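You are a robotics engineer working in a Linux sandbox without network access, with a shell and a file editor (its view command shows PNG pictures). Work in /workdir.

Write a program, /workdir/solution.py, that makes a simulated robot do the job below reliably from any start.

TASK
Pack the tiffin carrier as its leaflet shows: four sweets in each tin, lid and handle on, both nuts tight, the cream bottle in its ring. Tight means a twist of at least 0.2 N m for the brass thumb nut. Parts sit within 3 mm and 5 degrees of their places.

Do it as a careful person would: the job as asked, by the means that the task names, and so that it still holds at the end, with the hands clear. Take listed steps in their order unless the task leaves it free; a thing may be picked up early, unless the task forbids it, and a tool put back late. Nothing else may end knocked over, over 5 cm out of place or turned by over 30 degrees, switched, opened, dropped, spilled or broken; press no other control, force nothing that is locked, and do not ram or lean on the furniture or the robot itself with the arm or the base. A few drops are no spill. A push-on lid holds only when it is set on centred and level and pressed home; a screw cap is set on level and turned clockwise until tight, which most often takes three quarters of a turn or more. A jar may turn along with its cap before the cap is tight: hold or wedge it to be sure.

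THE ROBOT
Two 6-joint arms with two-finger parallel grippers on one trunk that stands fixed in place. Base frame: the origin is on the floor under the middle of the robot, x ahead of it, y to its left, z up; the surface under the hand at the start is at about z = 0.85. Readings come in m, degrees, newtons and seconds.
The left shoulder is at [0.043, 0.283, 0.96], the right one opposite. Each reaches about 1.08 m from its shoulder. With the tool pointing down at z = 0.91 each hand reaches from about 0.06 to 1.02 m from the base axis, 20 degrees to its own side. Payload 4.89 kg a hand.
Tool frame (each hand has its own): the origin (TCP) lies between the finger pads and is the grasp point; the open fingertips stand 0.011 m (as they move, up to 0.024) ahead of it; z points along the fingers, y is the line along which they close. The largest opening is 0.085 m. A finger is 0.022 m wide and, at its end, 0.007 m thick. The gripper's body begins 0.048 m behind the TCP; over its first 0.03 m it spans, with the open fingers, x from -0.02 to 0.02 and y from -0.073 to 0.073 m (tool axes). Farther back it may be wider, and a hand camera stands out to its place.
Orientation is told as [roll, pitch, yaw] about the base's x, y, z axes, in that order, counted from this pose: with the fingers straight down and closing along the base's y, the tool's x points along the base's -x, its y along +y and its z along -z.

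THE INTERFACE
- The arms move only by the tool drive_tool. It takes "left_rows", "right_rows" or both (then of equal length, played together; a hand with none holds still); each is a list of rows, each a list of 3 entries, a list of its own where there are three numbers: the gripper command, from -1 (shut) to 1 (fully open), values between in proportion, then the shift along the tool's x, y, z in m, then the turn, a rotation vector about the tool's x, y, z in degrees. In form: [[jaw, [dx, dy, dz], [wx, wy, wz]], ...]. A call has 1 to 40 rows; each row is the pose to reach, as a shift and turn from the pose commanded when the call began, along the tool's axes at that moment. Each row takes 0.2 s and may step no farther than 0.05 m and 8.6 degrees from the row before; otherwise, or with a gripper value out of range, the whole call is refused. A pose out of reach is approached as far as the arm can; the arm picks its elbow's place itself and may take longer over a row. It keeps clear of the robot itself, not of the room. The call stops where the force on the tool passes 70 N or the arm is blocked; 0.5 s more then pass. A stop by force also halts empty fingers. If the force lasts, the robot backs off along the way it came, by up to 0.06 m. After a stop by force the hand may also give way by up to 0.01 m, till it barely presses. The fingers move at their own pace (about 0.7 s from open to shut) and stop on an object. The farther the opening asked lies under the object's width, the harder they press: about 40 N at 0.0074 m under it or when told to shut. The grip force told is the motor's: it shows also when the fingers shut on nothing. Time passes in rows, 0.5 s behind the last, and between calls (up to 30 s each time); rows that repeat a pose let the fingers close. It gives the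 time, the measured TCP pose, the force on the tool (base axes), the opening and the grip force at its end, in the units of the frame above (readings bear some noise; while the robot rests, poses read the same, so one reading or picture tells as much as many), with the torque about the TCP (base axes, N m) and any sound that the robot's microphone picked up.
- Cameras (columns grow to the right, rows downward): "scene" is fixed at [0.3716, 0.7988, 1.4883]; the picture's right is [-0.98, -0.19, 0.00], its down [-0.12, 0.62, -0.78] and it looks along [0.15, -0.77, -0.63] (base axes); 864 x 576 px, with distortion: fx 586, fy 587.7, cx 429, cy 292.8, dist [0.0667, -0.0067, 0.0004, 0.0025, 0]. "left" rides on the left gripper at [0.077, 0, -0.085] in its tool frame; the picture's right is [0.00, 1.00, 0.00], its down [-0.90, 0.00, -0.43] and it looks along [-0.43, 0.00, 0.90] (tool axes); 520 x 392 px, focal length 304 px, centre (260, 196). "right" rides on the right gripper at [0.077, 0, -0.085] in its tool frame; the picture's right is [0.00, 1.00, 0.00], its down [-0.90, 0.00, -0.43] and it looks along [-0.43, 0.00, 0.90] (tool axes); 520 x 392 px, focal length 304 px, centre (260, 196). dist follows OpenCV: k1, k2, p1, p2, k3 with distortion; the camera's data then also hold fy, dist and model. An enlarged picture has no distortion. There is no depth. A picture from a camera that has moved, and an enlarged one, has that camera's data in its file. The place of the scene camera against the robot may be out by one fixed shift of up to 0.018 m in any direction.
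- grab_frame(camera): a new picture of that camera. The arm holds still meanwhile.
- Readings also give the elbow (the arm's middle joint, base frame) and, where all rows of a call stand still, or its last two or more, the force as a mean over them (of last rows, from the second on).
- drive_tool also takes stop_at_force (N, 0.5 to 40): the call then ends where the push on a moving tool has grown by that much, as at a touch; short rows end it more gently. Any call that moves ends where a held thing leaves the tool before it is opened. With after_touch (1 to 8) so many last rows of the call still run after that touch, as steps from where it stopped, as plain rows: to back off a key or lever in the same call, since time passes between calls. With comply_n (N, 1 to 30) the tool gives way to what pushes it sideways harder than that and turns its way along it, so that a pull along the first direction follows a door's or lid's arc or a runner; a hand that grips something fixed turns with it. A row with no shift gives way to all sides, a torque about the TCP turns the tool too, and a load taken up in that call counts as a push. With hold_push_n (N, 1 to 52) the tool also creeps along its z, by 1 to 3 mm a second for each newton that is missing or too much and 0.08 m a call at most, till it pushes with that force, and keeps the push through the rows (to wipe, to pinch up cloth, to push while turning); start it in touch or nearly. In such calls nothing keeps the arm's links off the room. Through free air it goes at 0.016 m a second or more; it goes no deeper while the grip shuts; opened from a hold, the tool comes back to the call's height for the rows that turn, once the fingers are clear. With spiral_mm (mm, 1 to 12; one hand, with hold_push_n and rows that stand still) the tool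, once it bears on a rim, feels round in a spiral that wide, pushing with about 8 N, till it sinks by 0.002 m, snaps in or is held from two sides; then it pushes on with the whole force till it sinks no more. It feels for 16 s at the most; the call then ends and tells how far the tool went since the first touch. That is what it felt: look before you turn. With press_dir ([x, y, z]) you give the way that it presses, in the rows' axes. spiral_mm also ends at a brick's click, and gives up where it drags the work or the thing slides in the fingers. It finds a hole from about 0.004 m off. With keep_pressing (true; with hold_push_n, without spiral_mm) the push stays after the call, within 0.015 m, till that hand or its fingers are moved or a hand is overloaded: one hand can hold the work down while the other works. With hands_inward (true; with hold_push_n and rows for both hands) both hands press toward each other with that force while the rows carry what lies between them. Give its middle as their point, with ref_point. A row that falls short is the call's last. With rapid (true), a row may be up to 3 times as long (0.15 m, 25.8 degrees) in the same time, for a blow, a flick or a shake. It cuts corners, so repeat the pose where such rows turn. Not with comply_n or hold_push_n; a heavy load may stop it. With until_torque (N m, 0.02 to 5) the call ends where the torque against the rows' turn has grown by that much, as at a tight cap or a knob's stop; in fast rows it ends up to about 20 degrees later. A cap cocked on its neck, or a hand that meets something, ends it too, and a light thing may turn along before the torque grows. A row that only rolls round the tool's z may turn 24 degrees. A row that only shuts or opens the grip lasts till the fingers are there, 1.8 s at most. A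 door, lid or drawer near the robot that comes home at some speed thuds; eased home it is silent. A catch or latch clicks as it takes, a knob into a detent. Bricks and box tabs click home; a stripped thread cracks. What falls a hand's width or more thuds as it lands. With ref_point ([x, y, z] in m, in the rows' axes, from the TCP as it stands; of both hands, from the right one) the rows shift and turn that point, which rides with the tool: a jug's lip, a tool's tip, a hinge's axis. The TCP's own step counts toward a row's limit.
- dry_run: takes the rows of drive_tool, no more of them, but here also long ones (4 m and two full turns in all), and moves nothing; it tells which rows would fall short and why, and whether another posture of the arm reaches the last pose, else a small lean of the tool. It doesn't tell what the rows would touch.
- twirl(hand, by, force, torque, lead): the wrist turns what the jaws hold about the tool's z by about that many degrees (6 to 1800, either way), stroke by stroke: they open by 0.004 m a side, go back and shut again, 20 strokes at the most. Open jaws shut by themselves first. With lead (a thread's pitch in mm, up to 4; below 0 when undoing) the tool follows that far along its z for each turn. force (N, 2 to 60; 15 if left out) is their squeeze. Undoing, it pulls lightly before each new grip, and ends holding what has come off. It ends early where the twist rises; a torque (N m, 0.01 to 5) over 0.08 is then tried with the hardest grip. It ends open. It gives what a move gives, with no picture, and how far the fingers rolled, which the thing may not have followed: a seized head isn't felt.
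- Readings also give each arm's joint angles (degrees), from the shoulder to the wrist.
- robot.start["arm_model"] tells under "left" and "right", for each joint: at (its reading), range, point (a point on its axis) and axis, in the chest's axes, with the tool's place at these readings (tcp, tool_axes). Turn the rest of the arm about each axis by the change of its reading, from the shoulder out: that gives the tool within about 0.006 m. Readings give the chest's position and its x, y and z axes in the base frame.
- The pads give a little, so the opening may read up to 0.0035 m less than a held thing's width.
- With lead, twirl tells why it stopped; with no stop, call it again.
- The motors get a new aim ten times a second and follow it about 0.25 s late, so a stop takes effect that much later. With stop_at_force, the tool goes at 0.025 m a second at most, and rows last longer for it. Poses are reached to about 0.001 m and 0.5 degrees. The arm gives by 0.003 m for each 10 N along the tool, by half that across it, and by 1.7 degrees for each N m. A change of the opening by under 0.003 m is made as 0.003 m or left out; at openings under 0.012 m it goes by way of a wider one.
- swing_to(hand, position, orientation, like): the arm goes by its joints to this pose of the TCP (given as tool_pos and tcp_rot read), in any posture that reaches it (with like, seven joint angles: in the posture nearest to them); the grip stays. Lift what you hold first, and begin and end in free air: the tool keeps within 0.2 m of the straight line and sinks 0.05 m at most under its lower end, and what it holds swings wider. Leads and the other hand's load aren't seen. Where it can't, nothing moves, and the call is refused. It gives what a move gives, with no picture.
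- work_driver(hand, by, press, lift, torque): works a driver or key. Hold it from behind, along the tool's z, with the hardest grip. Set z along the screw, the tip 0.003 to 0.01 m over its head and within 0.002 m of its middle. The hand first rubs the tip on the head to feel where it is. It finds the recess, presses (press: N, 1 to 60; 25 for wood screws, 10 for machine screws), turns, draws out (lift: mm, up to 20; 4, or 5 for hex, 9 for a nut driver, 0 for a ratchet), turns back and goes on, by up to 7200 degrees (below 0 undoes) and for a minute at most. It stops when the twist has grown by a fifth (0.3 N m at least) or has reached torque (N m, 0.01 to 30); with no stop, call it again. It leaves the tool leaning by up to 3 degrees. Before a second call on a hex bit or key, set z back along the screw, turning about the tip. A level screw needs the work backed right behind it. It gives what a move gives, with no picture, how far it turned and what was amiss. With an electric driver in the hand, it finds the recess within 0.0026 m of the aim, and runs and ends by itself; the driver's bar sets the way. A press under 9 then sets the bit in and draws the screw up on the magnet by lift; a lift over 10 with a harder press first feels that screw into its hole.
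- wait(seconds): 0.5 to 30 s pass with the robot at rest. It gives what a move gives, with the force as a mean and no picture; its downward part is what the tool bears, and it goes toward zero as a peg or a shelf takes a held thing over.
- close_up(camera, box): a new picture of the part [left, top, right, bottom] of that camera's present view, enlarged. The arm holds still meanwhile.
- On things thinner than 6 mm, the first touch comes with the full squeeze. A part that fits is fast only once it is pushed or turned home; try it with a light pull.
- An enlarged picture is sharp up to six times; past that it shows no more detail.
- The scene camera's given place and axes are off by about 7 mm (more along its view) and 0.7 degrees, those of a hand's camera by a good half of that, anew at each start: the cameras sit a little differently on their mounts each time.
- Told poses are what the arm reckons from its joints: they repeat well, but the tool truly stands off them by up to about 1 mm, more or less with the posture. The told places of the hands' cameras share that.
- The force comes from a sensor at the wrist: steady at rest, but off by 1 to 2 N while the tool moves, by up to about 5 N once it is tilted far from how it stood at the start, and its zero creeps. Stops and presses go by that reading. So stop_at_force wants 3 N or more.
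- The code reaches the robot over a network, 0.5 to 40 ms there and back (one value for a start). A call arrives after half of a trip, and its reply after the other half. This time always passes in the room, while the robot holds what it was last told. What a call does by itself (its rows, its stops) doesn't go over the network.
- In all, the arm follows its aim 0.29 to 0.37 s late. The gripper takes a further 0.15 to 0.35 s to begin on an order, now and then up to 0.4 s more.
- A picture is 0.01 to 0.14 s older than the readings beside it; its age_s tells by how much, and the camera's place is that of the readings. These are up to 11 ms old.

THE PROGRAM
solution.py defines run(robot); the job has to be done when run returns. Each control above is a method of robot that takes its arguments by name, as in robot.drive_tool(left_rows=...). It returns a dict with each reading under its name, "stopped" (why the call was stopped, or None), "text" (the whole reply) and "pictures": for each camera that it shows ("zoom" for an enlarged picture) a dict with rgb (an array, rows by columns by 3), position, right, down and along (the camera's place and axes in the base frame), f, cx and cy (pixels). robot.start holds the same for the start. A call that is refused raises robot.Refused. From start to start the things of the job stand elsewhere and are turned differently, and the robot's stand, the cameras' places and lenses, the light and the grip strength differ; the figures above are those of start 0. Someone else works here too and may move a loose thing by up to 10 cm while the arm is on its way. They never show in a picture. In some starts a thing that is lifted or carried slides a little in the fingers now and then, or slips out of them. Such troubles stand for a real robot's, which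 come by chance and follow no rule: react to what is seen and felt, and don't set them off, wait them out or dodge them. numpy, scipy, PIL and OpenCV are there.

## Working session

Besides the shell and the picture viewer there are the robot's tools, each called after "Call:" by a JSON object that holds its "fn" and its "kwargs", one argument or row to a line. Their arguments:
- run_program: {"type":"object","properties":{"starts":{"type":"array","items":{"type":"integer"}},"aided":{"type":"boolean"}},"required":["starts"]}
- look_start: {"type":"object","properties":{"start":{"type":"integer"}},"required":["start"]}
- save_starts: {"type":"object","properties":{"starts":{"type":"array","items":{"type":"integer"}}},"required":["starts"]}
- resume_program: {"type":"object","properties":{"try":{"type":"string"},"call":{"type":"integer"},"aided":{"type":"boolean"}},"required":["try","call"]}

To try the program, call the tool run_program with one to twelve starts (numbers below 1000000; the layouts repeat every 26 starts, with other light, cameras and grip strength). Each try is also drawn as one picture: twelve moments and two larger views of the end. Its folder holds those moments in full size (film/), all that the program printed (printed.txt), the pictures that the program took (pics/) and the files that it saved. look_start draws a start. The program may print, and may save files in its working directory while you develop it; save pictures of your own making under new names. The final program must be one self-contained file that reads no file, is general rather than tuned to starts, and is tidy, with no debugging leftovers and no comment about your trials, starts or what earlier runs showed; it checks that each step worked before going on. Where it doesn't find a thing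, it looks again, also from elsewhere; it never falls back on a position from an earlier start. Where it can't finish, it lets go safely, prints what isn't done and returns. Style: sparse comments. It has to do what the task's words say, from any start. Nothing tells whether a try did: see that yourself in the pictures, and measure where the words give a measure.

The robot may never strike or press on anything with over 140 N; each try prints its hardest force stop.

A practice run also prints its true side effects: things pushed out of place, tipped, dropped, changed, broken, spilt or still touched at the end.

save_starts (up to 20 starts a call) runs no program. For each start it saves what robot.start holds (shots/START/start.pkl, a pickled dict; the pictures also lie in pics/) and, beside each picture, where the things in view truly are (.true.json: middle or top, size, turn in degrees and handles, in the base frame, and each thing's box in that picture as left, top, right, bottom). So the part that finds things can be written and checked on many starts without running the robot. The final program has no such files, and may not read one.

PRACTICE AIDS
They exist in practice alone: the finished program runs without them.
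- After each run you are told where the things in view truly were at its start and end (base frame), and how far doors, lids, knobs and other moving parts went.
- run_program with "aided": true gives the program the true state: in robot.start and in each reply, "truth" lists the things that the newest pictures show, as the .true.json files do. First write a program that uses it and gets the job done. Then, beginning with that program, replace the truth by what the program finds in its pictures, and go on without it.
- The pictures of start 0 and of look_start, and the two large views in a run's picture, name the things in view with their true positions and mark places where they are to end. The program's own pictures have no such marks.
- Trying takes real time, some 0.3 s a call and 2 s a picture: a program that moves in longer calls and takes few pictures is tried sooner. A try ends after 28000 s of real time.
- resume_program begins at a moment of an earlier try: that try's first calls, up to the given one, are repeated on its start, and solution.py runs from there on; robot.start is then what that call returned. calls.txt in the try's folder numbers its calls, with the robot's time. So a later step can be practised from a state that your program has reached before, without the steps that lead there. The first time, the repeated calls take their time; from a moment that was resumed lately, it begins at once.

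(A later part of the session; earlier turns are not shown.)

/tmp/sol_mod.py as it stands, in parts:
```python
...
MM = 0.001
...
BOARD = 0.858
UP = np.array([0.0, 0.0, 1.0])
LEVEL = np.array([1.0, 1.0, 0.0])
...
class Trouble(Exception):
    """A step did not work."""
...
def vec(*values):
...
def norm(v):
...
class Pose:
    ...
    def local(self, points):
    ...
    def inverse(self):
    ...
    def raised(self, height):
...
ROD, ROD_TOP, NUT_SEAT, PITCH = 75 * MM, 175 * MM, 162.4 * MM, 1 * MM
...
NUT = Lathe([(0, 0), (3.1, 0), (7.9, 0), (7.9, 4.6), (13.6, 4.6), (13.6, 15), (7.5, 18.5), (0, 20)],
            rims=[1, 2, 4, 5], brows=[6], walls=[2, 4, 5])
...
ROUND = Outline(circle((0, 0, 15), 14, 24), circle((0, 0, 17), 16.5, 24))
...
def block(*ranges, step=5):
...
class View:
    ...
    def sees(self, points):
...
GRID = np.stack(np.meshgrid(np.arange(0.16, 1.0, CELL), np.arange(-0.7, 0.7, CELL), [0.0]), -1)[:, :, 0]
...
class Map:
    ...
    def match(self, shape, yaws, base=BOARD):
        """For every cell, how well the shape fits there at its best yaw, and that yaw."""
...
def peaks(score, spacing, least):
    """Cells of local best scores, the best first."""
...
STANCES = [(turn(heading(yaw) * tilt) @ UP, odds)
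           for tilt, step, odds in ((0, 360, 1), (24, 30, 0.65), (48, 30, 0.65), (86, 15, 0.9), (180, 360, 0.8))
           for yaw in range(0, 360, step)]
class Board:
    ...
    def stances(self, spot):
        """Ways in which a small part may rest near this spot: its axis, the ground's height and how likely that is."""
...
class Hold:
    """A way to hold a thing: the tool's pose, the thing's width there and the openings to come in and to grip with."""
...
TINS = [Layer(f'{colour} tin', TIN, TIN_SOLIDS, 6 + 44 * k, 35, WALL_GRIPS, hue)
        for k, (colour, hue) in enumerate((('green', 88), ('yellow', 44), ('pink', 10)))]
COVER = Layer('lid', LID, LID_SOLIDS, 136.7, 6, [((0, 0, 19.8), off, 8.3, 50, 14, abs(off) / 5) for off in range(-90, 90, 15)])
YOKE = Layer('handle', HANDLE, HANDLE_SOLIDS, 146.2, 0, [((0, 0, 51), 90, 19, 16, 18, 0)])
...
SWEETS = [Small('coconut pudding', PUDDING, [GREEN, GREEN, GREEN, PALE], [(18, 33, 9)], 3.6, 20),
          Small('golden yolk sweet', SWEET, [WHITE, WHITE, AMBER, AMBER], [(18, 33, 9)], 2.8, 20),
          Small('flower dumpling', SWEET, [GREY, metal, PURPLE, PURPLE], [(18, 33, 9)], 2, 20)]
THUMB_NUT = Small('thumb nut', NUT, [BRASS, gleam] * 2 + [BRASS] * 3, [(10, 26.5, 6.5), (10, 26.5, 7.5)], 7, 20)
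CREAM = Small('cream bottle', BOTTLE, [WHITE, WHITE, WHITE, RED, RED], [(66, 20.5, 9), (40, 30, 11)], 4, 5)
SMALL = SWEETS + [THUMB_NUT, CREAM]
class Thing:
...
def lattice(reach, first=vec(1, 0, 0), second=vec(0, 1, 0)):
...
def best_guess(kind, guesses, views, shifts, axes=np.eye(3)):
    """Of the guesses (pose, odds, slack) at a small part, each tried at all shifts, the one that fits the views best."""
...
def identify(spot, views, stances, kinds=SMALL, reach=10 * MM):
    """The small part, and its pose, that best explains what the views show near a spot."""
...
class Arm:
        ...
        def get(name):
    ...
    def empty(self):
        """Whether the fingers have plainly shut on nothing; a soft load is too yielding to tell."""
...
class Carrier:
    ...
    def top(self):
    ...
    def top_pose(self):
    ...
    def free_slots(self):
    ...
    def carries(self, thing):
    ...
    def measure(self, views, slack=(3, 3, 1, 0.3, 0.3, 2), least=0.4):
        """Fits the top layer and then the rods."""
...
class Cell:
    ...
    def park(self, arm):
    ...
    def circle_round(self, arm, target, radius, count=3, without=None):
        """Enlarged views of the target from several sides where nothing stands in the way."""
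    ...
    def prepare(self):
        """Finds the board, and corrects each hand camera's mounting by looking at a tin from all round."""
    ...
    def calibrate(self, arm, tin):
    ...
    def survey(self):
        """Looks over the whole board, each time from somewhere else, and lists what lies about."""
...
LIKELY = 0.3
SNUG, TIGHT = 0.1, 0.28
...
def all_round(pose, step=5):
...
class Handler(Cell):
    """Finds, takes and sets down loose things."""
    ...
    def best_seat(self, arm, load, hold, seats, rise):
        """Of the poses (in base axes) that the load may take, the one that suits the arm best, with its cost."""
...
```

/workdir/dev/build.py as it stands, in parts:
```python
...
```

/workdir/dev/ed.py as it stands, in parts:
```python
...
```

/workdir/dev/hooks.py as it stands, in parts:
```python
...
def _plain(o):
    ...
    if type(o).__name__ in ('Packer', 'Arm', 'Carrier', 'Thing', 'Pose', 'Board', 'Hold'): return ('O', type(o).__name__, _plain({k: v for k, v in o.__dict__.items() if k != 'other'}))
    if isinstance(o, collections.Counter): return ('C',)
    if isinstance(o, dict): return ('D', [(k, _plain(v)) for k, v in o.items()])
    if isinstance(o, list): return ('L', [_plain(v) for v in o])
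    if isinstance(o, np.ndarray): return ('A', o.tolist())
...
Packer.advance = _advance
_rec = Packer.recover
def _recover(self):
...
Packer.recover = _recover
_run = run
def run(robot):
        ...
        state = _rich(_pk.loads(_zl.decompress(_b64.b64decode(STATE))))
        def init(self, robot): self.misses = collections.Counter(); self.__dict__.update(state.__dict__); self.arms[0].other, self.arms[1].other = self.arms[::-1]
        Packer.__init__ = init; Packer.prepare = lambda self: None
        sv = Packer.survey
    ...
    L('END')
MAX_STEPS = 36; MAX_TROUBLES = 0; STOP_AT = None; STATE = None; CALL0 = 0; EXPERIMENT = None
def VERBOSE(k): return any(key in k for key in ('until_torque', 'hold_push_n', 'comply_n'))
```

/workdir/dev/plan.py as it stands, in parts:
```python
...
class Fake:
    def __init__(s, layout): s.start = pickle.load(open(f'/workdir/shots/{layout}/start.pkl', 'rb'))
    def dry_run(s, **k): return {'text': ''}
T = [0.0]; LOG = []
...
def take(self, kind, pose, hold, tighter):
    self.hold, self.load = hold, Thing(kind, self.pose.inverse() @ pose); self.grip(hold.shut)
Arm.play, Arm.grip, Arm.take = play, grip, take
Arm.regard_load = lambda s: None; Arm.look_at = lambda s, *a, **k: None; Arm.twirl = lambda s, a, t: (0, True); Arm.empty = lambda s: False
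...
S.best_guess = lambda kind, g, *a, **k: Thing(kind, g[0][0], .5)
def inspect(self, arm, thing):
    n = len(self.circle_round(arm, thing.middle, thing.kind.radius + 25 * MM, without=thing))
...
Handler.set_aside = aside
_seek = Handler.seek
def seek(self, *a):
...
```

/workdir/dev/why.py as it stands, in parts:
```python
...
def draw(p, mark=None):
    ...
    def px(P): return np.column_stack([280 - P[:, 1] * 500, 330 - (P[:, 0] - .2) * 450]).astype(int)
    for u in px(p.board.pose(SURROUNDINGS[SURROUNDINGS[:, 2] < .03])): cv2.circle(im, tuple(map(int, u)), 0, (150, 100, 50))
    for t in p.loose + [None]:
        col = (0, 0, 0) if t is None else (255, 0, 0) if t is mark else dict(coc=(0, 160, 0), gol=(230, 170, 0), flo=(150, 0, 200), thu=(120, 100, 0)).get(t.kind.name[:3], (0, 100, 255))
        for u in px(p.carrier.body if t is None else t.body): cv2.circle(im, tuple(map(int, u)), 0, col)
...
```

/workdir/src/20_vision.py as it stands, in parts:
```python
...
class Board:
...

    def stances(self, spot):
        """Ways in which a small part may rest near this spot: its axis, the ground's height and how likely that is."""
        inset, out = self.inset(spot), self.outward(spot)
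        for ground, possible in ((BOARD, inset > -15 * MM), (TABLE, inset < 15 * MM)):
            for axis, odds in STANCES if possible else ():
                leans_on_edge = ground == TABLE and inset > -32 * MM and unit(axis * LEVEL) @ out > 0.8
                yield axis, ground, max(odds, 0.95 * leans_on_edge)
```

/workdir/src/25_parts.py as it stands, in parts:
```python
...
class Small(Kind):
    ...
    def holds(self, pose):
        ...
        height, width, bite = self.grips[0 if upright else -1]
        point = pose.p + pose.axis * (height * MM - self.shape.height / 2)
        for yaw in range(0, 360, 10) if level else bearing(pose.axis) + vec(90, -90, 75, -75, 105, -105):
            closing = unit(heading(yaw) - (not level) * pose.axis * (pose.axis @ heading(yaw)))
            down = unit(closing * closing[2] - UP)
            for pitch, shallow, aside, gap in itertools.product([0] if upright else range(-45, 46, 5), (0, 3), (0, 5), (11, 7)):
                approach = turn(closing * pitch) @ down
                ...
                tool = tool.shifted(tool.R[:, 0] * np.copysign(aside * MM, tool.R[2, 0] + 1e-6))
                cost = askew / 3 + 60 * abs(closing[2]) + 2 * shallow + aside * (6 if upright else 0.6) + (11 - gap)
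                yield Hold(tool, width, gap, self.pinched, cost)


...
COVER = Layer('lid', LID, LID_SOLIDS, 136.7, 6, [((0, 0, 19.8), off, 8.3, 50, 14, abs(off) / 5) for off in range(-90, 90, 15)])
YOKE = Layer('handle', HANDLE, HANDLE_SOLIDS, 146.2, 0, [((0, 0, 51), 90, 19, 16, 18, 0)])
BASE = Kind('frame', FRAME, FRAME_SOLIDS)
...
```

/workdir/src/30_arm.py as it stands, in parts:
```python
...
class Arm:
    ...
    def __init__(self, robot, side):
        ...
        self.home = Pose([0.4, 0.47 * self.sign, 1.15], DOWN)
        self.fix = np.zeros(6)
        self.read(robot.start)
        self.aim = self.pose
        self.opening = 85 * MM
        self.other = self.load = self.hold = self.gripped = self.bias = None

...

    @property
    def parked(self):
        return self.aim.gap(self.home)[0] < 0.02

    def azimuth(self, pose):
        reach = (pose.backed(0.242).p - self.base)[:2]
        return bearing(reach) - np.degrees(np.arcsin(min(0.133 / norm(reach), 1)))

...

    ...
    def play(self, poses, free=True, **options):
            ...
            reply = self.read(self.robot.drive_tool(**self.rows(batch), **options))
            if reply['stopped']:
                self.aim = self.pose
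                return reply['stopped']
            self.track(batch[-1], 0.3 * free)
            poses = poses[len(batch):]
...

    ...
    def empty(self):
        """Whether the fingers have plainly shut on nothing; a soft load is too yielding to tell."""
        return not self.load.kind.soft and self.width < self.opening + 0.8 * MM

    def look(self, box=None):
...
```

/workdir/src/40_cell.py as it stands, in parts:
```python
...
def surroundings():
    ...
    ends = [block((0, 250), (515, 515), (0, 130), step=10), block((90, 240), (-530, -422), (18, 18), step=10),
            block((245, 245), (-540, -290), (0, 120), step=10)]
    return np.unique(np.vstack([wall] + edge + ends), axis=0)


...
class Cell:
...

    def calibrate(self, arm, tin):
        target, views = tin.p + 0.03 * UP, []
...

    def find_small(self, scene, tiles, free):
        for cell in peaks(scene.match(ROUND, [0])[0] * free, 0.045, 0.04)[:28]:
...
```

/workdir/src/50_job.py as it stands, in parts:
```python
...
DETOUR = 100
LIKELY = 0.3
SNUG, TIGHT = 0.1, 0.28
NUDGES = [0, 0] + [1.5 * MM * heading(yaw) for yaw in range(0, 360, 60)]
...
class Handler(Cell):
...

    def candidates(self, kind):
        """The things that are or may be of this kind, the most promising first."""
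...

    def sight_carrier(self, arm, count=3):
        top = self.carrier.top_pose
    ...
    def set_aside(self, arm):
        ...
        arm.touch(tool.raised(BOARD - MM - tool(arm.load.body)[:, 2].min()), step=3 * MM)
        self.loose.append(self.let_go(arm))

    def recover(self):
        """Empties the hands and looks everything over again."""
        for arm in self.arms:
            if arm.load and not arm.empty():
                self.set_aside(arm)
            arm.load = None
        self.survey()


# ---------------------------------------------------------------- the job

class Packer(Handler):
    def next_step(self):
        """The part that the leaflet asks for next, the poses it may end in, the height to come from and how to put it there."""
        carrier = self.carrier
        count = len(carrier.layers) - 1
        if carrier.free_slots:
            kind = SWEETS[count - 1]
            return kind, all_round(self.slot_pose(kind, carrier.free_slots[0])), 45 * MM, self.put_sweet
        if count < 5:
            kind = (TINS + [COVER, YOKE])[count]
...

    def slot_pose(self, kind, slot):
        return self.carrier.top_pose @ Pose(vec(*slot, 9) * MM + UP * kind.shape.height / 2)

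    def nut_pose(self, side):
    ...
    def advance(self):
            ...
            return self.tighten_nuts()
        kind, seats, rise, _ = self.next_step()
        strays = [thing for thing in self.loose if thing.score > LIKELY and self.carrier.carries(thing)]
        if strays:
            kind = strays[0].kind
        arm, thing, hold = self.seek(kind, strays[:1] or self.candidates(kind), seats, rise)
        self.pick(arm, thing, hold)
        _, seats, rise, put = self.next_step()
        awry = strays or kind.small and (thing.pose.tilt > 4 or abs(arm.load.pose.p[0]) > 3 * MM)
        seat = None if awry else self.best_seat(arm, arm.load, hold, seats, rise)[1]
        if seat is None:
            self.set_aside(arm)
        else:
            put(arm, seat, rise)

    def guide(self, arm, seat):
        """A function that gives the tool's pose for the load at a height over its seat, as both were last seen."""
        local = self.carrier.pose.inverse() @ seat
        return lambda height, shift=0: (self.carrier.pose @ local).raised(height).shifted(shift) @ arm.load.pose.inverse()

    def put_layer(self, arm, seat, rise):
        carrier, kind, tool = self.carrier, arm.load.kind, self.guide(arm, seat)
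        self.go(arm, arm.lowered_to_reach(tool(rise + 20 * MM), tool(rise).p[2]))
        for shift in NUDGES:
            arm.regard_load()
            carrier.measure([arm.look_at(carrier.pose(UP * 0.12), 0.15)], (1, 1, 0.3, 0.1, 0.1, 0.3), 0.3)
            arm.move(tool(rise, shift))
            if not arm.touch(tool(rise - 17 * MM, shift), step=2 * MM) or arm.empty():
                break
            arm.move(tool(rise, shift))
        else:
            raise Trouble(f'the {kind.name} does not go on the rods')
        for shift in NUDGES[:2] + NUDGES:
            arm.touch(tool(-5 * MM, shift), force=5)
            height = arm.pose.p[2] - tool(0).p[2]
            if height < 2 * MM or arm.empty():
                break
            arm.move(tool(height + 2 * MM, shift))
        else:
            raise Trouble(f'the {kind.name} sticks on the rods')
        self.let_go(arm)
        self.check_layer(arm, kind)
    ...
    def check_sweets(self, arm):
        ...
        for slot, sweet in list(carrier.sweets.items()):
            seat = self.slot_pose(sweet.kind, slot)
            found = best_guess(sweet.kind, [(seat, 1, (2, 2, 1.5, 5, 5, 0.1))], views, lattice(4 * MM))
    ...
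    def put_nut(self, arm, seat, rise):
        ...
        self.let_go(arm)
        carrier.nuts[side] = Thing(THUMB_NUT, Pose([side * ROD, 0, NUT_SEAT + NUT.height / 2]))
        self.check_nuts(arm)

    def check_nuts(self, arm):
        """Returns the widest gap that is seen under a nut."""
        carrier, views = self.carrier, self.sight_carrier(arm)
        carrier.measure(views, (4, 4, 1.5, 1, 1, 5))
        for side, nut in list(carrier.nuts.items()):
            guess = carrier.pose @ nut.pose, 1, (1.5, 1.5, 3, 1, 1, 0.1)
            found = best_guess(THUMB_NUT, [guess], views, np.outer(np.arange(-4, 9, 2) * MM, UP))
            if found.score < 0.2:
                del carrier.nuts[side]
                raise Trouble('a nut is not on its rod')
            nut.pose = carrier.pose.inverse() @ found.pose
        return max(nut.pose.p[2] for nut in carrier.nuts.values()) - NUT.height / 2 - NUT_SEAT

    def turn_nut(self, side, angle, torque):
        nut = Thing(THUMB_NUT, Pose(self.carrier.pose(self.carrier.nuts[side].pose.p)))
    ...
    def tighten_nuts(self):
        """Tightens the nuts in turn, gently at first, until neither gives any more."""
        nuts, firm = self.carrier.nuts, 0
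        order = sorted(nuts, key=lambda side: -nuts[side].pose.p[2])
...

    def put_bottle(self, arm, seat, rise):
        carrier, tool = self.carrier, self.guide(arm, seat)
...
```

View /workdir/pics/m1.png

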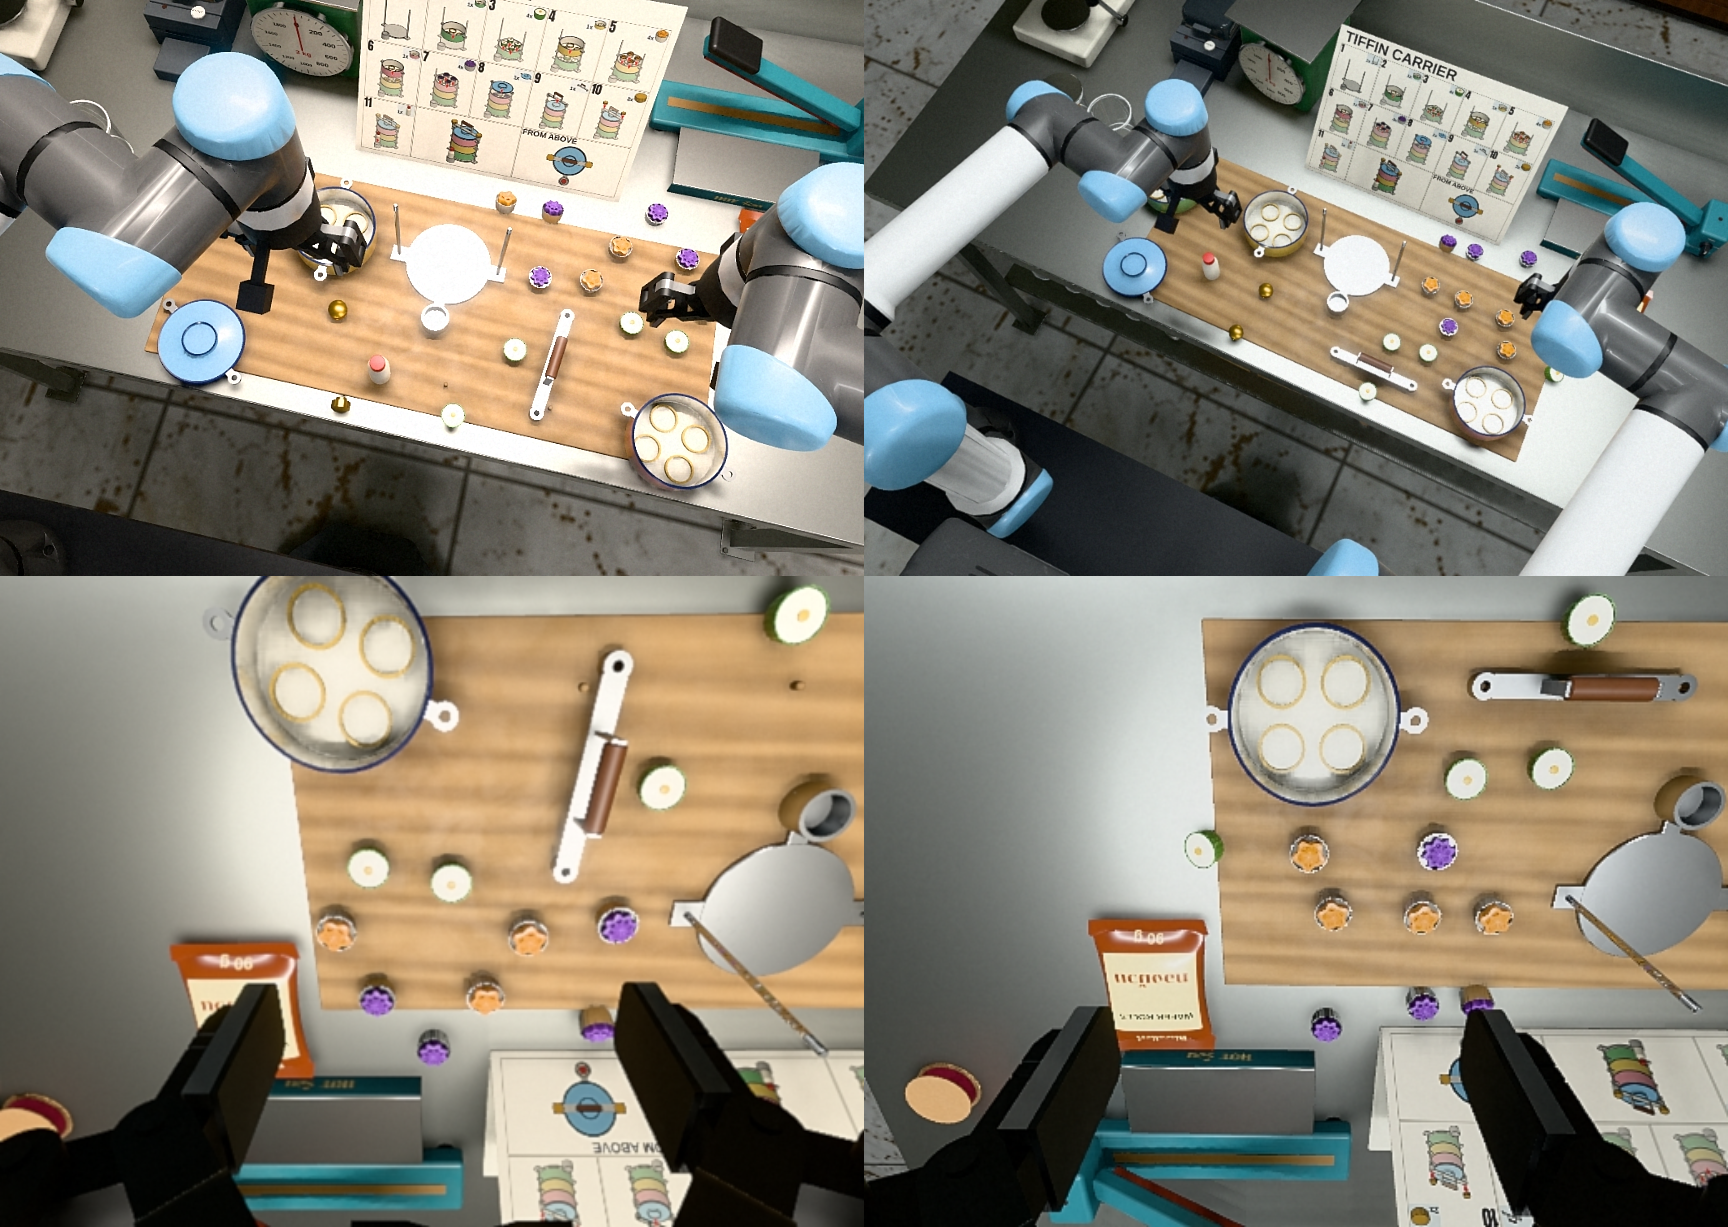

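```bash
cd /workdir/dev; python3 - <<'E'
from ed import *
sub(CELL,"block((245, 245), (-540, -290), (0, 120), step=10)","block((245, 245), (-540, -290), (0, 55), step=10)")
sub(PARTS,"itertools.product([0] if upright else range(-45, 46, 5), (0, 3), (0, 5), (11, 7)):","itertools.product(pitches, (0, 3), (0, 5), (11, 7)):")
sub(PARTS,"""        point = pose.p + pose.axis * (height * MM - self.shape.height / 2)
""","""        point = pose.p + pose.axis * (height * MM - self.shape.height / 2)
        pitches = (0, 15, -15) if upright else range(-45, 46, 5)
""")
sub(PARTS,"""                cost = askew / 3 + 60 * abs(closing[2]) + 2 * shallow + aside * (6 if upright else 0.6) + (11 - gap)
                yield Hold(tool, width, gap, self.pinched, cost)
""","""                cost = (askew / 3 + 0.6 * aside) * (8 if upright else 1) + 60 * abs(closing[2]) + 2 * shallow + (11 - gap)
                yield Hold(tool, width, gap, self.pinched, cost)
""")
sub(PARTS,"0, [((0, 0, 51), 90, 19, 16, 18, 0)])","0,\n             [((x, 0, 51), 90, bite, 16, 18, 19 - bite + abs(x)) for x in (0, 12, -12) for bite in (19, 14, 9)])")

# arm: a lost load
sub(ARM,"""            if reply['stopped']:
                self.aim = self.pose
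""","""            if reply['stopped']:
                self.aim = self.pose
                self.lost |= 'left the tool' in reply['stopped']
""")
sub(ARM,"""        self.opening = 85 * MM
""","""        self.opening, self.lost = 85 * MM, False
""")
sub(ARM,"""        \"\"\"Whether the fingers have plainly shut on nothing; a soft load is too yielding to tell.\"\"\"
        return not self.load.kind.soft and self.width < self.opening + 0.8 * MM
""","""        \"\"\"Whether the load is plainly gone; a soft one is too yielding to tell by the opening.\"\"\"
        return self.lost or not self.load.kind.soft and self.width < self.opening + 0.8 * MM

    def holds_squarely(self):
        return abs(self.load.pose.p[0]) < 3 * MM and self.load.pose.tilt > 176
""")
sub(ARM,"""        self.hold, self.load = hold, Thing(kind, self.pose.inverse() @ pose)
""","""        self.hold, self.load, self.lost = hold, Thing(kind, self.pose.inverse() @ pose), False
""")

# survey: search the open tin too
between(CELL,"    def find_small(","\n\nSURROUNDINGS",'''    def stances(self, spot):
        for tin in [thing.pose for thing in self.loose if thing.kind in TINS] + [self.carrier.top_pose] * (self.carrier.top.kind in TINS):
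            if norm(tin.local(spot)[:2]) < 52 * MM:
                return [(axis, tin.p[2] + (9 if odds == 1 else 12) * MM, odds) for axis, odds in STANCES]
        return list(self.board.stances(spot))

    def find_small(self, scene, tiles, free):
        carrier = self.carrier
        searches = [(GRID[cell] + (BOARD + 12 * MM) * UP, SMALL, 10 * MM) for cell in peaks(scene.match(ROUND, [0])[0] * free, 0.045, 0.04)[:28]]
        for slot in carrier.free_slots + [(0, 0)] * bool(carrier.free_slots):
            searches.append((carrier.top_pose(vec(*slot, 25) * MM), [carrier.filling], 14 * MM))
        packed = [carrier.top_pose(sweet.middle) for sweet in carrier.sweets.values()]
        for spot, kinds, reach in searches:
            views = [view for view in tiles if view.sees(spot + lattice(2 * MM)[::2] * 7).all()]
            views.sort(key=lambda view: norm(view.camera.p - spot))
            thing = identify(spot, views[:6], self.stances(spot), kinds, reach) if views else None
            if thing and thing.score > 0.12 and all(norm(thing.middle - other) > 20 * MM for other in packed + [t.middle for t in self.loose]):
                self.loose.append(thing)
''')
between(JOB,"    def stances(self, spot):","    def inspect(","")
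sub(CELL,"""    @property
    def body(self):
        fitted""","""    @property
    def filling(self):
        return SWEETS[TINS.index(self.top.kind)]

    @property
    def body(self):
        fitted""")

between(JOB,"    def candidates(self, kind):","    def sight_carrier(",'''    def sure(self, kind):
        return [thing for thing in self.loose if thing.kind is kind and thing.score > LIKELY]

    def candidates(self, kind):
        """What to take, as (thing, kind): things of this kind, else what crowds them, else things that may be of it."""
        sure = sorted(self.sure(kind), key=lambda thing: thing.pose.tilt - 20 * thing.score)
        crowd = [(min(norm((thing.middle - other.middle) * LEVEL) for other in sure), thing)
                 for thing in self.loose if sure and thing.kind.small and thing.kind is not kind and thing.score > LIKELY]
        doubtful = [thing for thing in self.loose if kind.small and thing.score <= LIKELY]
        doubtful.sort(key=lambda thing: -thing.score - 0.1 * (thing.kind is kind))
        return ([(thing, kind) for thing in sure]
                + [(thing, thing.kind) for distance, thing in sorted(crowd, key=lambda entry: entry[0]) if distance < 0.1]
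                + [(thing, kind) for thing in doubtful[:6]])

    def seek(self, candidates, seats, rise):
        """The first candidate that proves to be of its kind and can be taken, with the arm and the hold for it."""
        for thing, kind in candidates:
            plans = [(self.best_hold(arm, thing, seats, rise)[0], arm) for arm in self.arms]
            cost, arm = min(plans, key=lambda plan: plan[0])
            if cost == np.inf:
                arm = self.nearer_arm(thing.middle)
            expected = thing.score > LIKELY
            if expected and not kind.soft:
                self.carrier.measure(self.sight_carrier(arm))
            if not self.inspect(arm, thing):
                self.loose.remove(thing)
                if expected:
                    raise Trouble(f'the {kind.name} is no longer there')
            elif thing.kind is kind:
                for taker in sorted(self.arms, key=lambda each: self.best_hold(each, thing, seats, rise)[0] - 25 * (each is arm)):
                    self.park(taker.other)
                    hold = self.best_hold(taker, thing, seats, rise)[1]
                    if hold:
                        return taker, thing, hold
        raise Trouble('the next part was not found where it can be taken')

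    def nearer_arm(self, point):
        return min(self.arms, key=lambda arm: norm(arm.base - point) + 0.05 * arm.parked)

''')
between(JOB,"    def recover(self):","\n\n# ----",'''    def empty_hands(self):
        for arm in self.arms:
            if arm.load and not arm.empty():
                self.set_aside(arm)
            arm.load = None
''')
sub(JOB,"""        if carrier.free_slots:
            kind = SWEETS[count - 1]
            return kind, all_round(self.slot_pose(kind, carrier.free_slots[0])), 45 * MM, self.put_sweet
""","""        if carrier.free_slots:
            return carrier.filling, all_round(self.slot_pose(carrier.free_slots[0])), 45 * MM, self.put_sweet
""")
sub(JOB,"""    def slot_pose(self, kind, slot):
        return self.carrier.top_pose @ Pose(vec(*slot, 9) * MM + UP * kind.shape.height / 2)
""","""    def slot_pose(self, slot):
        return self.carrier.top_pose @ Pose(vec(*slot, 9) * MM + UP * self.carrier.filling.shape.height / 2)
""")
sub(JOB,"self.slot_pose(sweet.kind, slot)","self.slot_pose(slot)")
between(JOB,"        kind, seats, rise, _ = self.next_step()\n        strays","    def guide(",'''        kind, seats, rise, _ = self.next_step()
        strays = [(thing, thing.kind) for thing in self.loose if thing.score > LIKELY and self.carrier.carries(thing)]
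        arm, thing, hold = self.seek(strays[:1] or self.candidates(kind), seats, rise)
        self.pick(arm, thing, hold)
        _, seats, rise, put = self.next_step()
        ready = thing.kind is kind and not (kind.small and (thing.pose.tilt > 4 or not arm.holds_squarely()))
        seat = self.best_seat(arm, arm.load, hold, seats, rise)[1] if ready and not strays else None
        if seat is None:
            self.set_aside(arm)
        else:
            put(arm, seat, rise)

    def recover(self):
        """Empties the hands and looks everything over again; a part that is missed may have landed in its place."""
        self.empty_hands()
        self.survey()
        kind, arm = self.next_step()[0], self.nearer_arm(self.carrier.pose.p)
        if self.carrier.top.kind is YOKE:
            self.check_nuts(arm)
        if not self.sure(kind):
            with contextlib.suppress(Trouble):
                if kind is CREAM:
                    self.check_bottle(arm)
                elif not kind.small:
                    self.check_layer(arm, kind)

    def missing(self):
        carrier = self.carrier
        layers = (TINS + [COVER, YOKE])[len(carrier.layers) - 1:]
        sweets = len(carrier.free_slots) + 4 * sum(kind in TINS for kind in layers)
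        return ([kind.name for kind in layers] + ['sweet'] * sweets + ['nut'] * len(carrier.bare_rods)
                + ['tightening'] * (not carrier.tight) + [CREAM.name] * (carrier.bottle is None))

    def work(self):
        """Goes on as long as the job gets nearer to its end."""
        fewest, stalled, unsure = np.inf, 0, True
        while self.missing() and stalled < PATIENCE:
            try:
                if not all(arm.calibrated for arm in self.arms):
                    self.prepare()
                if unsure:
                    self.recover()
                unsure = False
                if self.missing():
                    self.advance()
            except (Trouble, self.refused) as trouble:
                print('Looking again:', trouble)
                unsure = True
            stalled = 0 if len(self.missing()) < fewest else stalled + 1
            fewest = min(fewest, len(self.missing()))

    def retire(self):
        with contextlib.suppress(Trouble, self.refused):
            self.empty_hands()
        for arm in self.arms:
            with contextlib.suppress(Trouble, self.refused):
                self.park(arm)

''')
between(JOB,"    def check_nuts(self, arm):","    def turn_nut(",'''    def check_nuts(self, arm):
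        """Notes which rods bear a nut, and how high it sits."""
        carrier, views = self.carrier, self.sight_carrier(arm)
        carrier.measure(views, (4, 4, 1.5, 1, 1, 5))
        for side in (1, -1):
            guess = self.nut_pose(side).raised(NUT_SEAT - ROD_TOP), 1, (1.5, 1.5, 3, 1, 1, 0.1)
            found = best_guess(THUMB_NUT, [guess], views, np.outer(np.arange(-4, 9, 2) * MM, UP))
            carrier.nuts[side] = Thing(THUMB_NUT, carrier.pose.inverse() @ found.pose)
            if found.score < 0.2:
                del carrier.nuts[side]
                carrier.tight = False

''')
sub(JOB,"""        carrier.nuts[side] = Thing(THUMB_NUT, Pose([side * ROD, 0, NUT_SEAT + NUT.height / 2]))
        self.check_nuts(arm)
""","""        carrier.nuts[side] = Thing(THUMB_NUT, Pose([side * ROD, 0, NUT_SEAT + NUT.height / 2]))
        self.check_nuts(arm)
        if side not in carrier.nuts:
            raise Trouble('the nut is not on its rod')
""")
between(JOB,"        nuts, firm = self.carrier.nuts, 0","    def put_bottle(",'''        carrier, firm = self.carrier, 0
        order = sorted(carrier.nuts, key=lambda side: -carrier.nuts[side].pose.p[2])
        for torque, side in zip([SNUG] * 2 + [TIGHT] * 6, itertools.cycle(order)):
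            arm, rolled, met = self.turn_nut(side, 900 if torque == SNUG else 360, torque)
            self.check_nuts(arm)
            firm = (firm * (rolled < 30) + 1) * (met and torque == TIGHT)
            if firm == 2 or carrier.bare_rods:
                break
        gaps = [nut.pose.p[2] - NUT.height / 2 - NUT_SEAT for nut in carrier.nuts.values()]
        carrier.tight = firm == len(gaps) == 2 and max(gaps) < 2.5 * MM and carrier.top.pose.tilt < 2.5
        if not carrier.tight:
            raise Trouble('the nuts are not tight')

''')
between(JOB,"        self.let_go(arm)\n        seat = self.bottle_pose()",None,'''        self.let_go(arm)
        self.check_bottle(arm)

    def check_bottle(self, arm):
        seat = self.bottle_pose()
        found = best_guess(CREAM, [(seat, 1, (2, 2, 3, 3, 3, 0.1))], self.circle_round(arm, seat.p, 0.06), lattice(2 * MM))
        if found.score < 0.2 or norm(found.pose.p - seat.p) > 4 * MM:
            raise Trouble('the bottle is not in its ring')
        self.carrier.bottle = Thing(CREAM, self.carrier.pose.inverse() @ found.pose)


def run(robot):
    packer = Packer(robot)
    packer.work()
    packer.retire()
    missing = collections.Counter(packer.missing())
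    print('Not done: ' + ', '.join(f'{count} x {name}' for name, count in missing.items()) if missing else 'The carrier is packed.')
''')
sub(JOB,"LIKELY = 0.3\n","PATIENCE = 14\nLIKELY = 0.3\n")
sub(JOB,"        self.misses = collections.Counter()\n","        self.misses, self.refused = collections.Counter(), robot.Refused\n")
sub(ARM,"        self.fix = np.zeros(6)\n","        self.fix, self.calibrated = np.zeros(6), False\n")
between(CELL,"        for arm in self.arms:\n            if not any(self.calibrate","    def calibrate(",'''        for arm in self.arms:
            tins.sort(key=lambda tin: norm(tin.p - self.board.pose(vec(0, 0.2 * arm.sign, 0))))
            arm.calibrated = arm.calibrated or any(self.calibrate(arm, tin) for tin in tins)
            if not arm.calibrated:
                raise Trouble('no tin was seen')

''')
between(HOOKS,"_rec = Packer.recover","_run = run",'''_print = print
def print(*a):
    _print(*a)
    if a[0] != 'Looking again:': return L('NOTE', *a)
    _S['troubles'] = _S.get('troubles', 0) + 1
    L('TROUBLE ->', a[1])
    if _S['troubles'] > MAX_TROUBLES: raise SystemExit
''')
sub(HOOKS,"    if isinstance(o, collections.Counter): return ('C',)\n","    if isinstance(o, collections.Counter): return ('C',)\n    if isinstance(o, type): return ('V', None)\n")
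sub(HOOKS,"self.__dict__.update(state.__dict__);","self.__dict__.update(state.__dict__); self.refused = robot.Refused;")
sub(HOOKS,"MAX_STEPS = 36;","MAX_STEPS = 45;")
sub('dev/plan.py',"    def dry_run(s","    Refused = KeyError\n    def dry_run(s")
E
export OMP_NUM_THREADS=1 OPENBLAS_NUM_THREADS=1; (timeout 550 python3 plan.py 3 4 9 > /tmp/a.txt 2>&1 &) ; timeout 550 python3 plan.py 10 20 > /tmp/b.txt 2>&1; sleep 45; cat /tmp/a.txt /tmp/b.txt
```

```text
10 773s cpu55 |greL|cocL|cocR|cocR|cocR|yelL|golR|golR|golR|golR(26,tool25) c4 aside(0,tool1,gap-1)|golL|pinR|floR|floR|floR|floR(84,tool10) c25 aside(86,tool12,gap-1)|floL(86,tool45) c14 aside(0,tool41,gap-1)|floR|lidL(9,tool9)|hanR c12|thuL|creR
20 720s cpu43 |greL(4,tool4)|cocR|cocR|cocR|cocR(24,tool25) aside(0,tool1,gap-1)|cocR|yelL|golR|golR|golR|golR|pinR|floR|floR c6|floR|floR(27,tool10) c6 aside(0,tool17,gap-1)|floR|lidL|hanR|thuL|creL
```

```bash
cd /workdir/dev; cat /tmp/a.txt; python3 - <<'E'
from ed import *
sub('dev/plan.py',"_seek = Handler.seek","Packer.check_nuts = lambda s, arm: s.sight_carrier(arm)\n_seek = Handler.seek")
E
cd ..; python3 dev/build.py 'MAX_TROUBLES=5'
```

```text
1927 lines
```

Call:
{"fn": "run_program", "kwargs": {
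  "starts": [52,53,57,59]
}}

```text
start 52: the program ran to its end; ended at 1231 s after 1247 calls; force stops 0; side effects: none; picture: runs/025_start52/film.png
truly, at the start (base frame, m): tiffin frame middle [0.641, -0.02, 0.945], turned -90.0 degrees; green tiffin tin middle [0.745, 0.326, 0.882], turned -3.0 degrees; coconut pudding middle [0.753, -0.393, 0.868], turned 162.0 degrees; coconut pudding middle [0.627, -0.43, 0.864], turned 136.0 degrees; coconut pudding middle [0.558, -0.153, 0.868], turned 10.0 degrees; coconut pudding middle [0.433, -0.014, 0.865], turned -98.0 degrees; yellow tiffin tin middle [0.67, 0.155, 0.882], turned 0.0 degrees; golden yolk sweet middle [0.681, -0.363, 0.871], turned 90.0 degrees; golden yolk sweet middle [0.656, -0.291, 0.871], turned -108.0 degrees; golden yolk sweet middle [0.784, -0.245, 0.867], turned -84.0 degrees; golden yolk sweet middle [0.686, -0.214, 0.871], turned 31.0 degrees; pink tiffin tin middle [0.495, -0.359, 0.882], turned 90.0 degrees; flower dumpling middle [0.578, -0.233, 0.871], turned -159.0 degrees; flower dumpling middle [0.728, -0.278, 0.871], turned 89.0 degrees; flower dumpling middle [0.788, -0.104, 0.863], turned -104.0 degrees; flower dumpling middle [0.745, -0.165, 0.871], turned 141.0 degrees
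truly, at the end (base frame, m): tiffin frame middle [0.641, -0.02, 0.945], turned -90.0 degrees; green tiffin tin middle [0.665, -0.02, 0.888], turned -90.0 degrees; yellow tiffin tin middle [0.665, -0.02, 0.932], turned 90.0 degrees; pink tiffin tin middle [0.665, -0.02, 0.976], turned -90.0 degrees; flower dumpling middle [0.459, 0.102, 0.873], turned -154.0 degrees; flower dumpling middle [0.788, -0.104, 0.863], turned -104.0 degrees; flower dumpling middle [0.53, 0.06, 0.871], turned 167.0 degrees; blue tiffin lid middle [0.466, 0.354, 0.869], turned -80.0 degrees; tiffin handle middle [0.485, -0.13, 0.887], turned -90.0 degrees; little cream bottle middle [0.615, 0.262, 0.895], turned -144.0 degrees; brass thumb nut middle [0.425, -0.079, 0.863], turned -81.0 degrees; brass thumb nut middle [0.533, 0.18, 0.868], turned 63.0 degrees; empty cookie can middle [0.72, 0.54, 0.9], turned 90.0 degrees; cookie can lid middle [0.715, 0.435, 0.852], turned 90.0 degrees
Looking again: the flower dumpling has slipped
Looking again: the flower dumpling is no longer there
Looking again: the flower dumpling has slipped
Looking again: the flower dumpling has slipped
Looking again: the flower dumpling is no longer there
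Not done: 1 x lid, 1 x handle, 3 x sweet, 2 x nut, 1 x tightening, 1 x cream bottle

start 53: the program ran to its end; ended at 682 s after 607 calls; force stops 0; side effects: none; picture: runs/025_start53/film.png
truly, at the start (base frame, m): tiffin frame middle [0.541, -0.02, 0.945], turned -90.0 degrees; green tiffin tin middle [0.633, 0.378, 0.882], turned 12.0 degrees; coconut pudding middle [0.626, -0.362, 0.868], turned -100.0 degrees; coconut pudding middle [0.506, -0.223, 0.868], turned 75.0 degrees; coconut pudding middle [0.448, -0.149, 0.868], turned 141.0 degrees; coconut pudding middle [0.517, -0.165, 0.868], turned 141.0 degrees; yellow tiffin tin middle [0.57, 0.155, 0.882], turned 0.0 degrees; golden yolk sweet middle [0.546, -0.449, 0.865], turned 4.0 degrees; golden yolk sweet middle [0.581, -0.297, 0.871], turned 107.0 degrees; golden yolk sweet middle [0.581, -0.231, 0.871], turned 124.0 degrees; golden yolk sweet middle [0.581, -0.165, 0.871], turned 141.0 degrees; pink tiffin tin middle [0.368, -0.321, 0.882], turned 87.0 degrees; flower dumpling middle [0.476, -0.308, 0.871], turned 96.0 degrees; flower dumpling middle [0.71, -0.294, 0.863], turned -78.0 degrees; flower dumpling middle [0.682, -0.231, 0.867], turned 150.0 degrees; flower dumpling middle [0.689, -0.139, 0.865], turned -112.0 degrees
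truly, at the end (base frame, m): tiffin frame middle [0.541, -0.02, 0.945], turned -90.0 degrees; green tiffin tin middle [0.566, -0.02, 0.888], turned 90.0 degrees; coconut pudding middle [0.47, -0.121, 0.868], turned -70.0 degrees; coconut pudding middle [0.541, 0.006, 0.882], turned 19.0 degrees; coconut pudding middle [0.591, 0.004, 0.882], turned 172.0 degrees; coconut pudding middle [0.59, -0.044, 0.882], turned 57.0 degrees; yellow tiffin tin middle [0.57, 0.155, 0.882], turned 0.0 degrees; golden yolk sweet middle [0.546, -0.449, 0.865], turned 4.0 degrees; golden yolk sweet middle [0.581, -0.297, 0.871], turned 107.0 degrees; golden yolk sweet middle [0.581, -0.231, 0.871], turned 124.0 degrees; golden yolk sweet middle [0.581, -0.165, 0.871], turned 141.0 degrees; pink tiffin tin middle [0.368, -0.321, 0.882], turned 87.0 degrees; flower dumpling middle [0.476, -0.308, 0.871], turned 96.0 degrees; flower dumpling middle [0.71, -0.294, 0.863], turned -78.0 degrees; flower dumpling middle [0.682, -0.231, 0.867], turned 150.0 degrees; flower dumpling middle [0.689, -0.139, 0.865], turned -112.0 degrees
Looking again: the coconut pudding has slipped
Not done: 1 x yellow tin, 1 x pink tin, 1 x lid, 1 x handle, 9 x sweet, 2 x nut, 1 x tightening, 1 x cream bottle

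start 57: the program ran to its end; ended at 668 s after 683 calls; force stops 0; side effects: none; picture: runs/025_start57/film.png
truly, at the start (base frame, m): tiffin frame middle [0.591, -0.07, 0.945], turned -90.0 degrees; green tiffin tin middle [0.614, 0.291, 0.882], turned -79.0 degrees; coconut pudding middle [0.702, -0.42, 0.868], turned 78.0 degrees; coconut pudding middle [0.553, -0.354, 0.868], turned 77.0 degrees; coconut pudding middle [0.484, -0.278, 0.868], turned -164.0 degrees; coconut pudding middle [0.515, -0.216, 0.868], turned 37.0 degrees; yellow tiffin tin middle [0.62, 0.105, 0.882], turned 0.0 degrees; golden yolk sweet middle [0.631, -0.413, 0.871], turned 90.0 degrees; golden yolk sweet middle [0.631, -0.347, 0.871], turned 107.0 degrees; golden yolk sweet middle [0.734, -0.133, 0.867], turned 65.0 degrees; golden yolk sweet middle [0.615, -0.194, 0.871], turned -75.0 degrees; pink tiffin tin middle [0.443, -0.454, 0.882], turned -87.0 degrees; flower dumpling middle [0.543, -0.466, 0.871], turned 162.0 degrees; flower dumpling middle [0.765, -0.355, 0.863], turned 105.0 degrees; flower dumpling middle [0.695, -0.281, 0.871], turned 124.0 degrees; flower dumpling middle [0.714, -0.216, 0.871], turned -4.0 degrees
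truly, at the end (base frame, m): tiffin frame middle [0.591, -0.07, 0.945], turned -90.0 degrees; green tiffin tin middle [0.615, -0.07, 0.888], turned -90.0 degrees; coconut pudding middle [0.702, -0.42, 0.868], turned 70.0 degrees; coconut pudding middle [0.553, -0.354, 0.868], turned 77.0 degrees; coconut pudding middle [0.484, -0.278, 0.868], turned -164.0 degrees; coconut pudding middle [0.49, 0.009, 0.868], turned 105.0 degrees; yellow tiffin tin middle [0.62, 0.105, 0.882], turned 0.0 degrees; golden yolk sweet middle [0.631, -0.413, 0.871], turned 90.0 degrees; golden yolk sweet middle [0.735, -0.133, 0.867], turned 65.0 degrees; golden yolk sweet middle [0.615, -0.194, 0.871], turned -75.0 degrees; pink tiffin tin middle [0.443, -0.454, 0.882], turned -87.0 degrees; flower dumpling middle [0.543, -0.466, 0.871], turned 162.0 degrees; flower dumpling middle [0.695, -0.281, 0.871], turned 124.0 degrees; flower dumpling middle [0.714, -0.216, 0.871], turned -4.0 degrees; blue tiffin lid middle [0.414, 0.242, 0.869], turned -78.0 degrees; tiffin handle middle [0.435, -0.18, 0.887], turned -90.0 degrees
Looking again: the coconut pudding is no longer there
Looking again: the coconut pudding has slipped
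Looking again: the coconut pudding has slipped
Not done: 1 x yellow tin, 1 x pink tin, 1 x lid, 1 x handle, 12 x sweet, 2 x nut, 1 x tightening, 1 x cream bottle

start 59: the program ran to its end; ended at 754 s after 735 calls; force stops 0; side effects: pinto tako1 broken; pinto tako2 broken; pinto tako2 is still touched; picture: runs/025_start59/film.png
truly, at the start (base frame, m): tiffin frame middle [0.591, -0.02, 0.945], turned -90.0 degrees; green tiffin tin middle [0.666, 0.34, 0.882], turned -56.0 degrees; coconut pudding middle [0.566, -0.402, 0.868], turned -128.0 degrees; coconut pudding middle [0.567, -0.297, 0.868], turned 107.0 degrees; coconut pudding middle [0.494, -0.2, 0.868], turned -1.0 degrees; coconut pudding middle [0.577, -0.171, 0.868], turned -171.0 degrees; yellow tiffin tin middle [0.62, 0.155, 0.882], turned 0.0 degrees; golden yolk sweet middle [0.631, -0.363, 0.871], turned 90.0 degrees; golden yolk sweet middle [0.631, -0.297, 0.871], turned 107.0 degrees; golden yolk sweet middle [0.633, -0.184, 0.871], turned 98.0 degrees; golden yolk sweet middle [0.732, -0.095, 0.867], turned -22.0 degrees; pink tiffin tin middle [0.424, -0.384, 0.882], turned 148.0 degrees; flower dumpling middle [0.695, -0.363, 0.871], turned 90.0 degrees; flower dumpling middle [0.715, -0.292, 0.871], turned 172.0 degrees; flower dumpling middle [0.695, -0.231, 0.871], turned 124.0 degrees; flower dumpling middle [0.695, -0.165, 0.871], turned 141.0 degrees
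truly, at the end (base frame, m): tiffin frame middle [0.591, -0.02, 0.945], turned -90.0 degrees; green tiffin tin middle [0.616, -0.02, 0.888], turned -90.0 degrees; coconut pudding middle [0.566, -0.402, 0.868], turned -128.0 degrees; coconut pudding middle [0.551, -0.152, 0.868], turned 124.0 degrees; coconut pudding middle [0.399, -0.47, 1.129], turned 42.0 degrees; coconut pudding middle [0.64, 0.005, 0.882], turned -131.0 degrees; yellow tiffin tin middle [0.62, 0.155, 0.882], turned 0.0 degrees; golden yolk sweet middle [0.631, -0.363, 0.871], turned 90.0 degrees; golden yolk sweet middle [0.631, -0.297, 0.871], turned 107.0 degrees; golden yolk sweet middle [0.633, -0.184, 0.871], turned 98.0 degrees; golden yolk sweet middle [0.732, -0.095, 0.867], turned -22.0 degrees; pink tiffin tin middle [0.424, -0.384, 0.882], turned 148.0 degrees; flower dumpling middle [0.695, -0.363, 0.871], turned 90.0 degrees; flower dumpling middle [0.715, -0.292, 0.871], turned 172.0 degrees; flower dumpling middle [0.695, -0.231, 0.871], turned 124.0 degrees; flower dumpling middle [0.695, -0.165, 0.871], turned 141.0 degrees
Looking again: the coconut pudding has slipped
Looking again: the coconut pudding has slipped
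Looking again: the coconut pudding has slipped
Looking again: the coconut pudding has slipped
Not done: 1 x yellow tin, 1 x pink tin, 1 x lid, 1 x handle, 11 x sweet, 2 x nut, 1 x tightening, 1 x cream bottle
```

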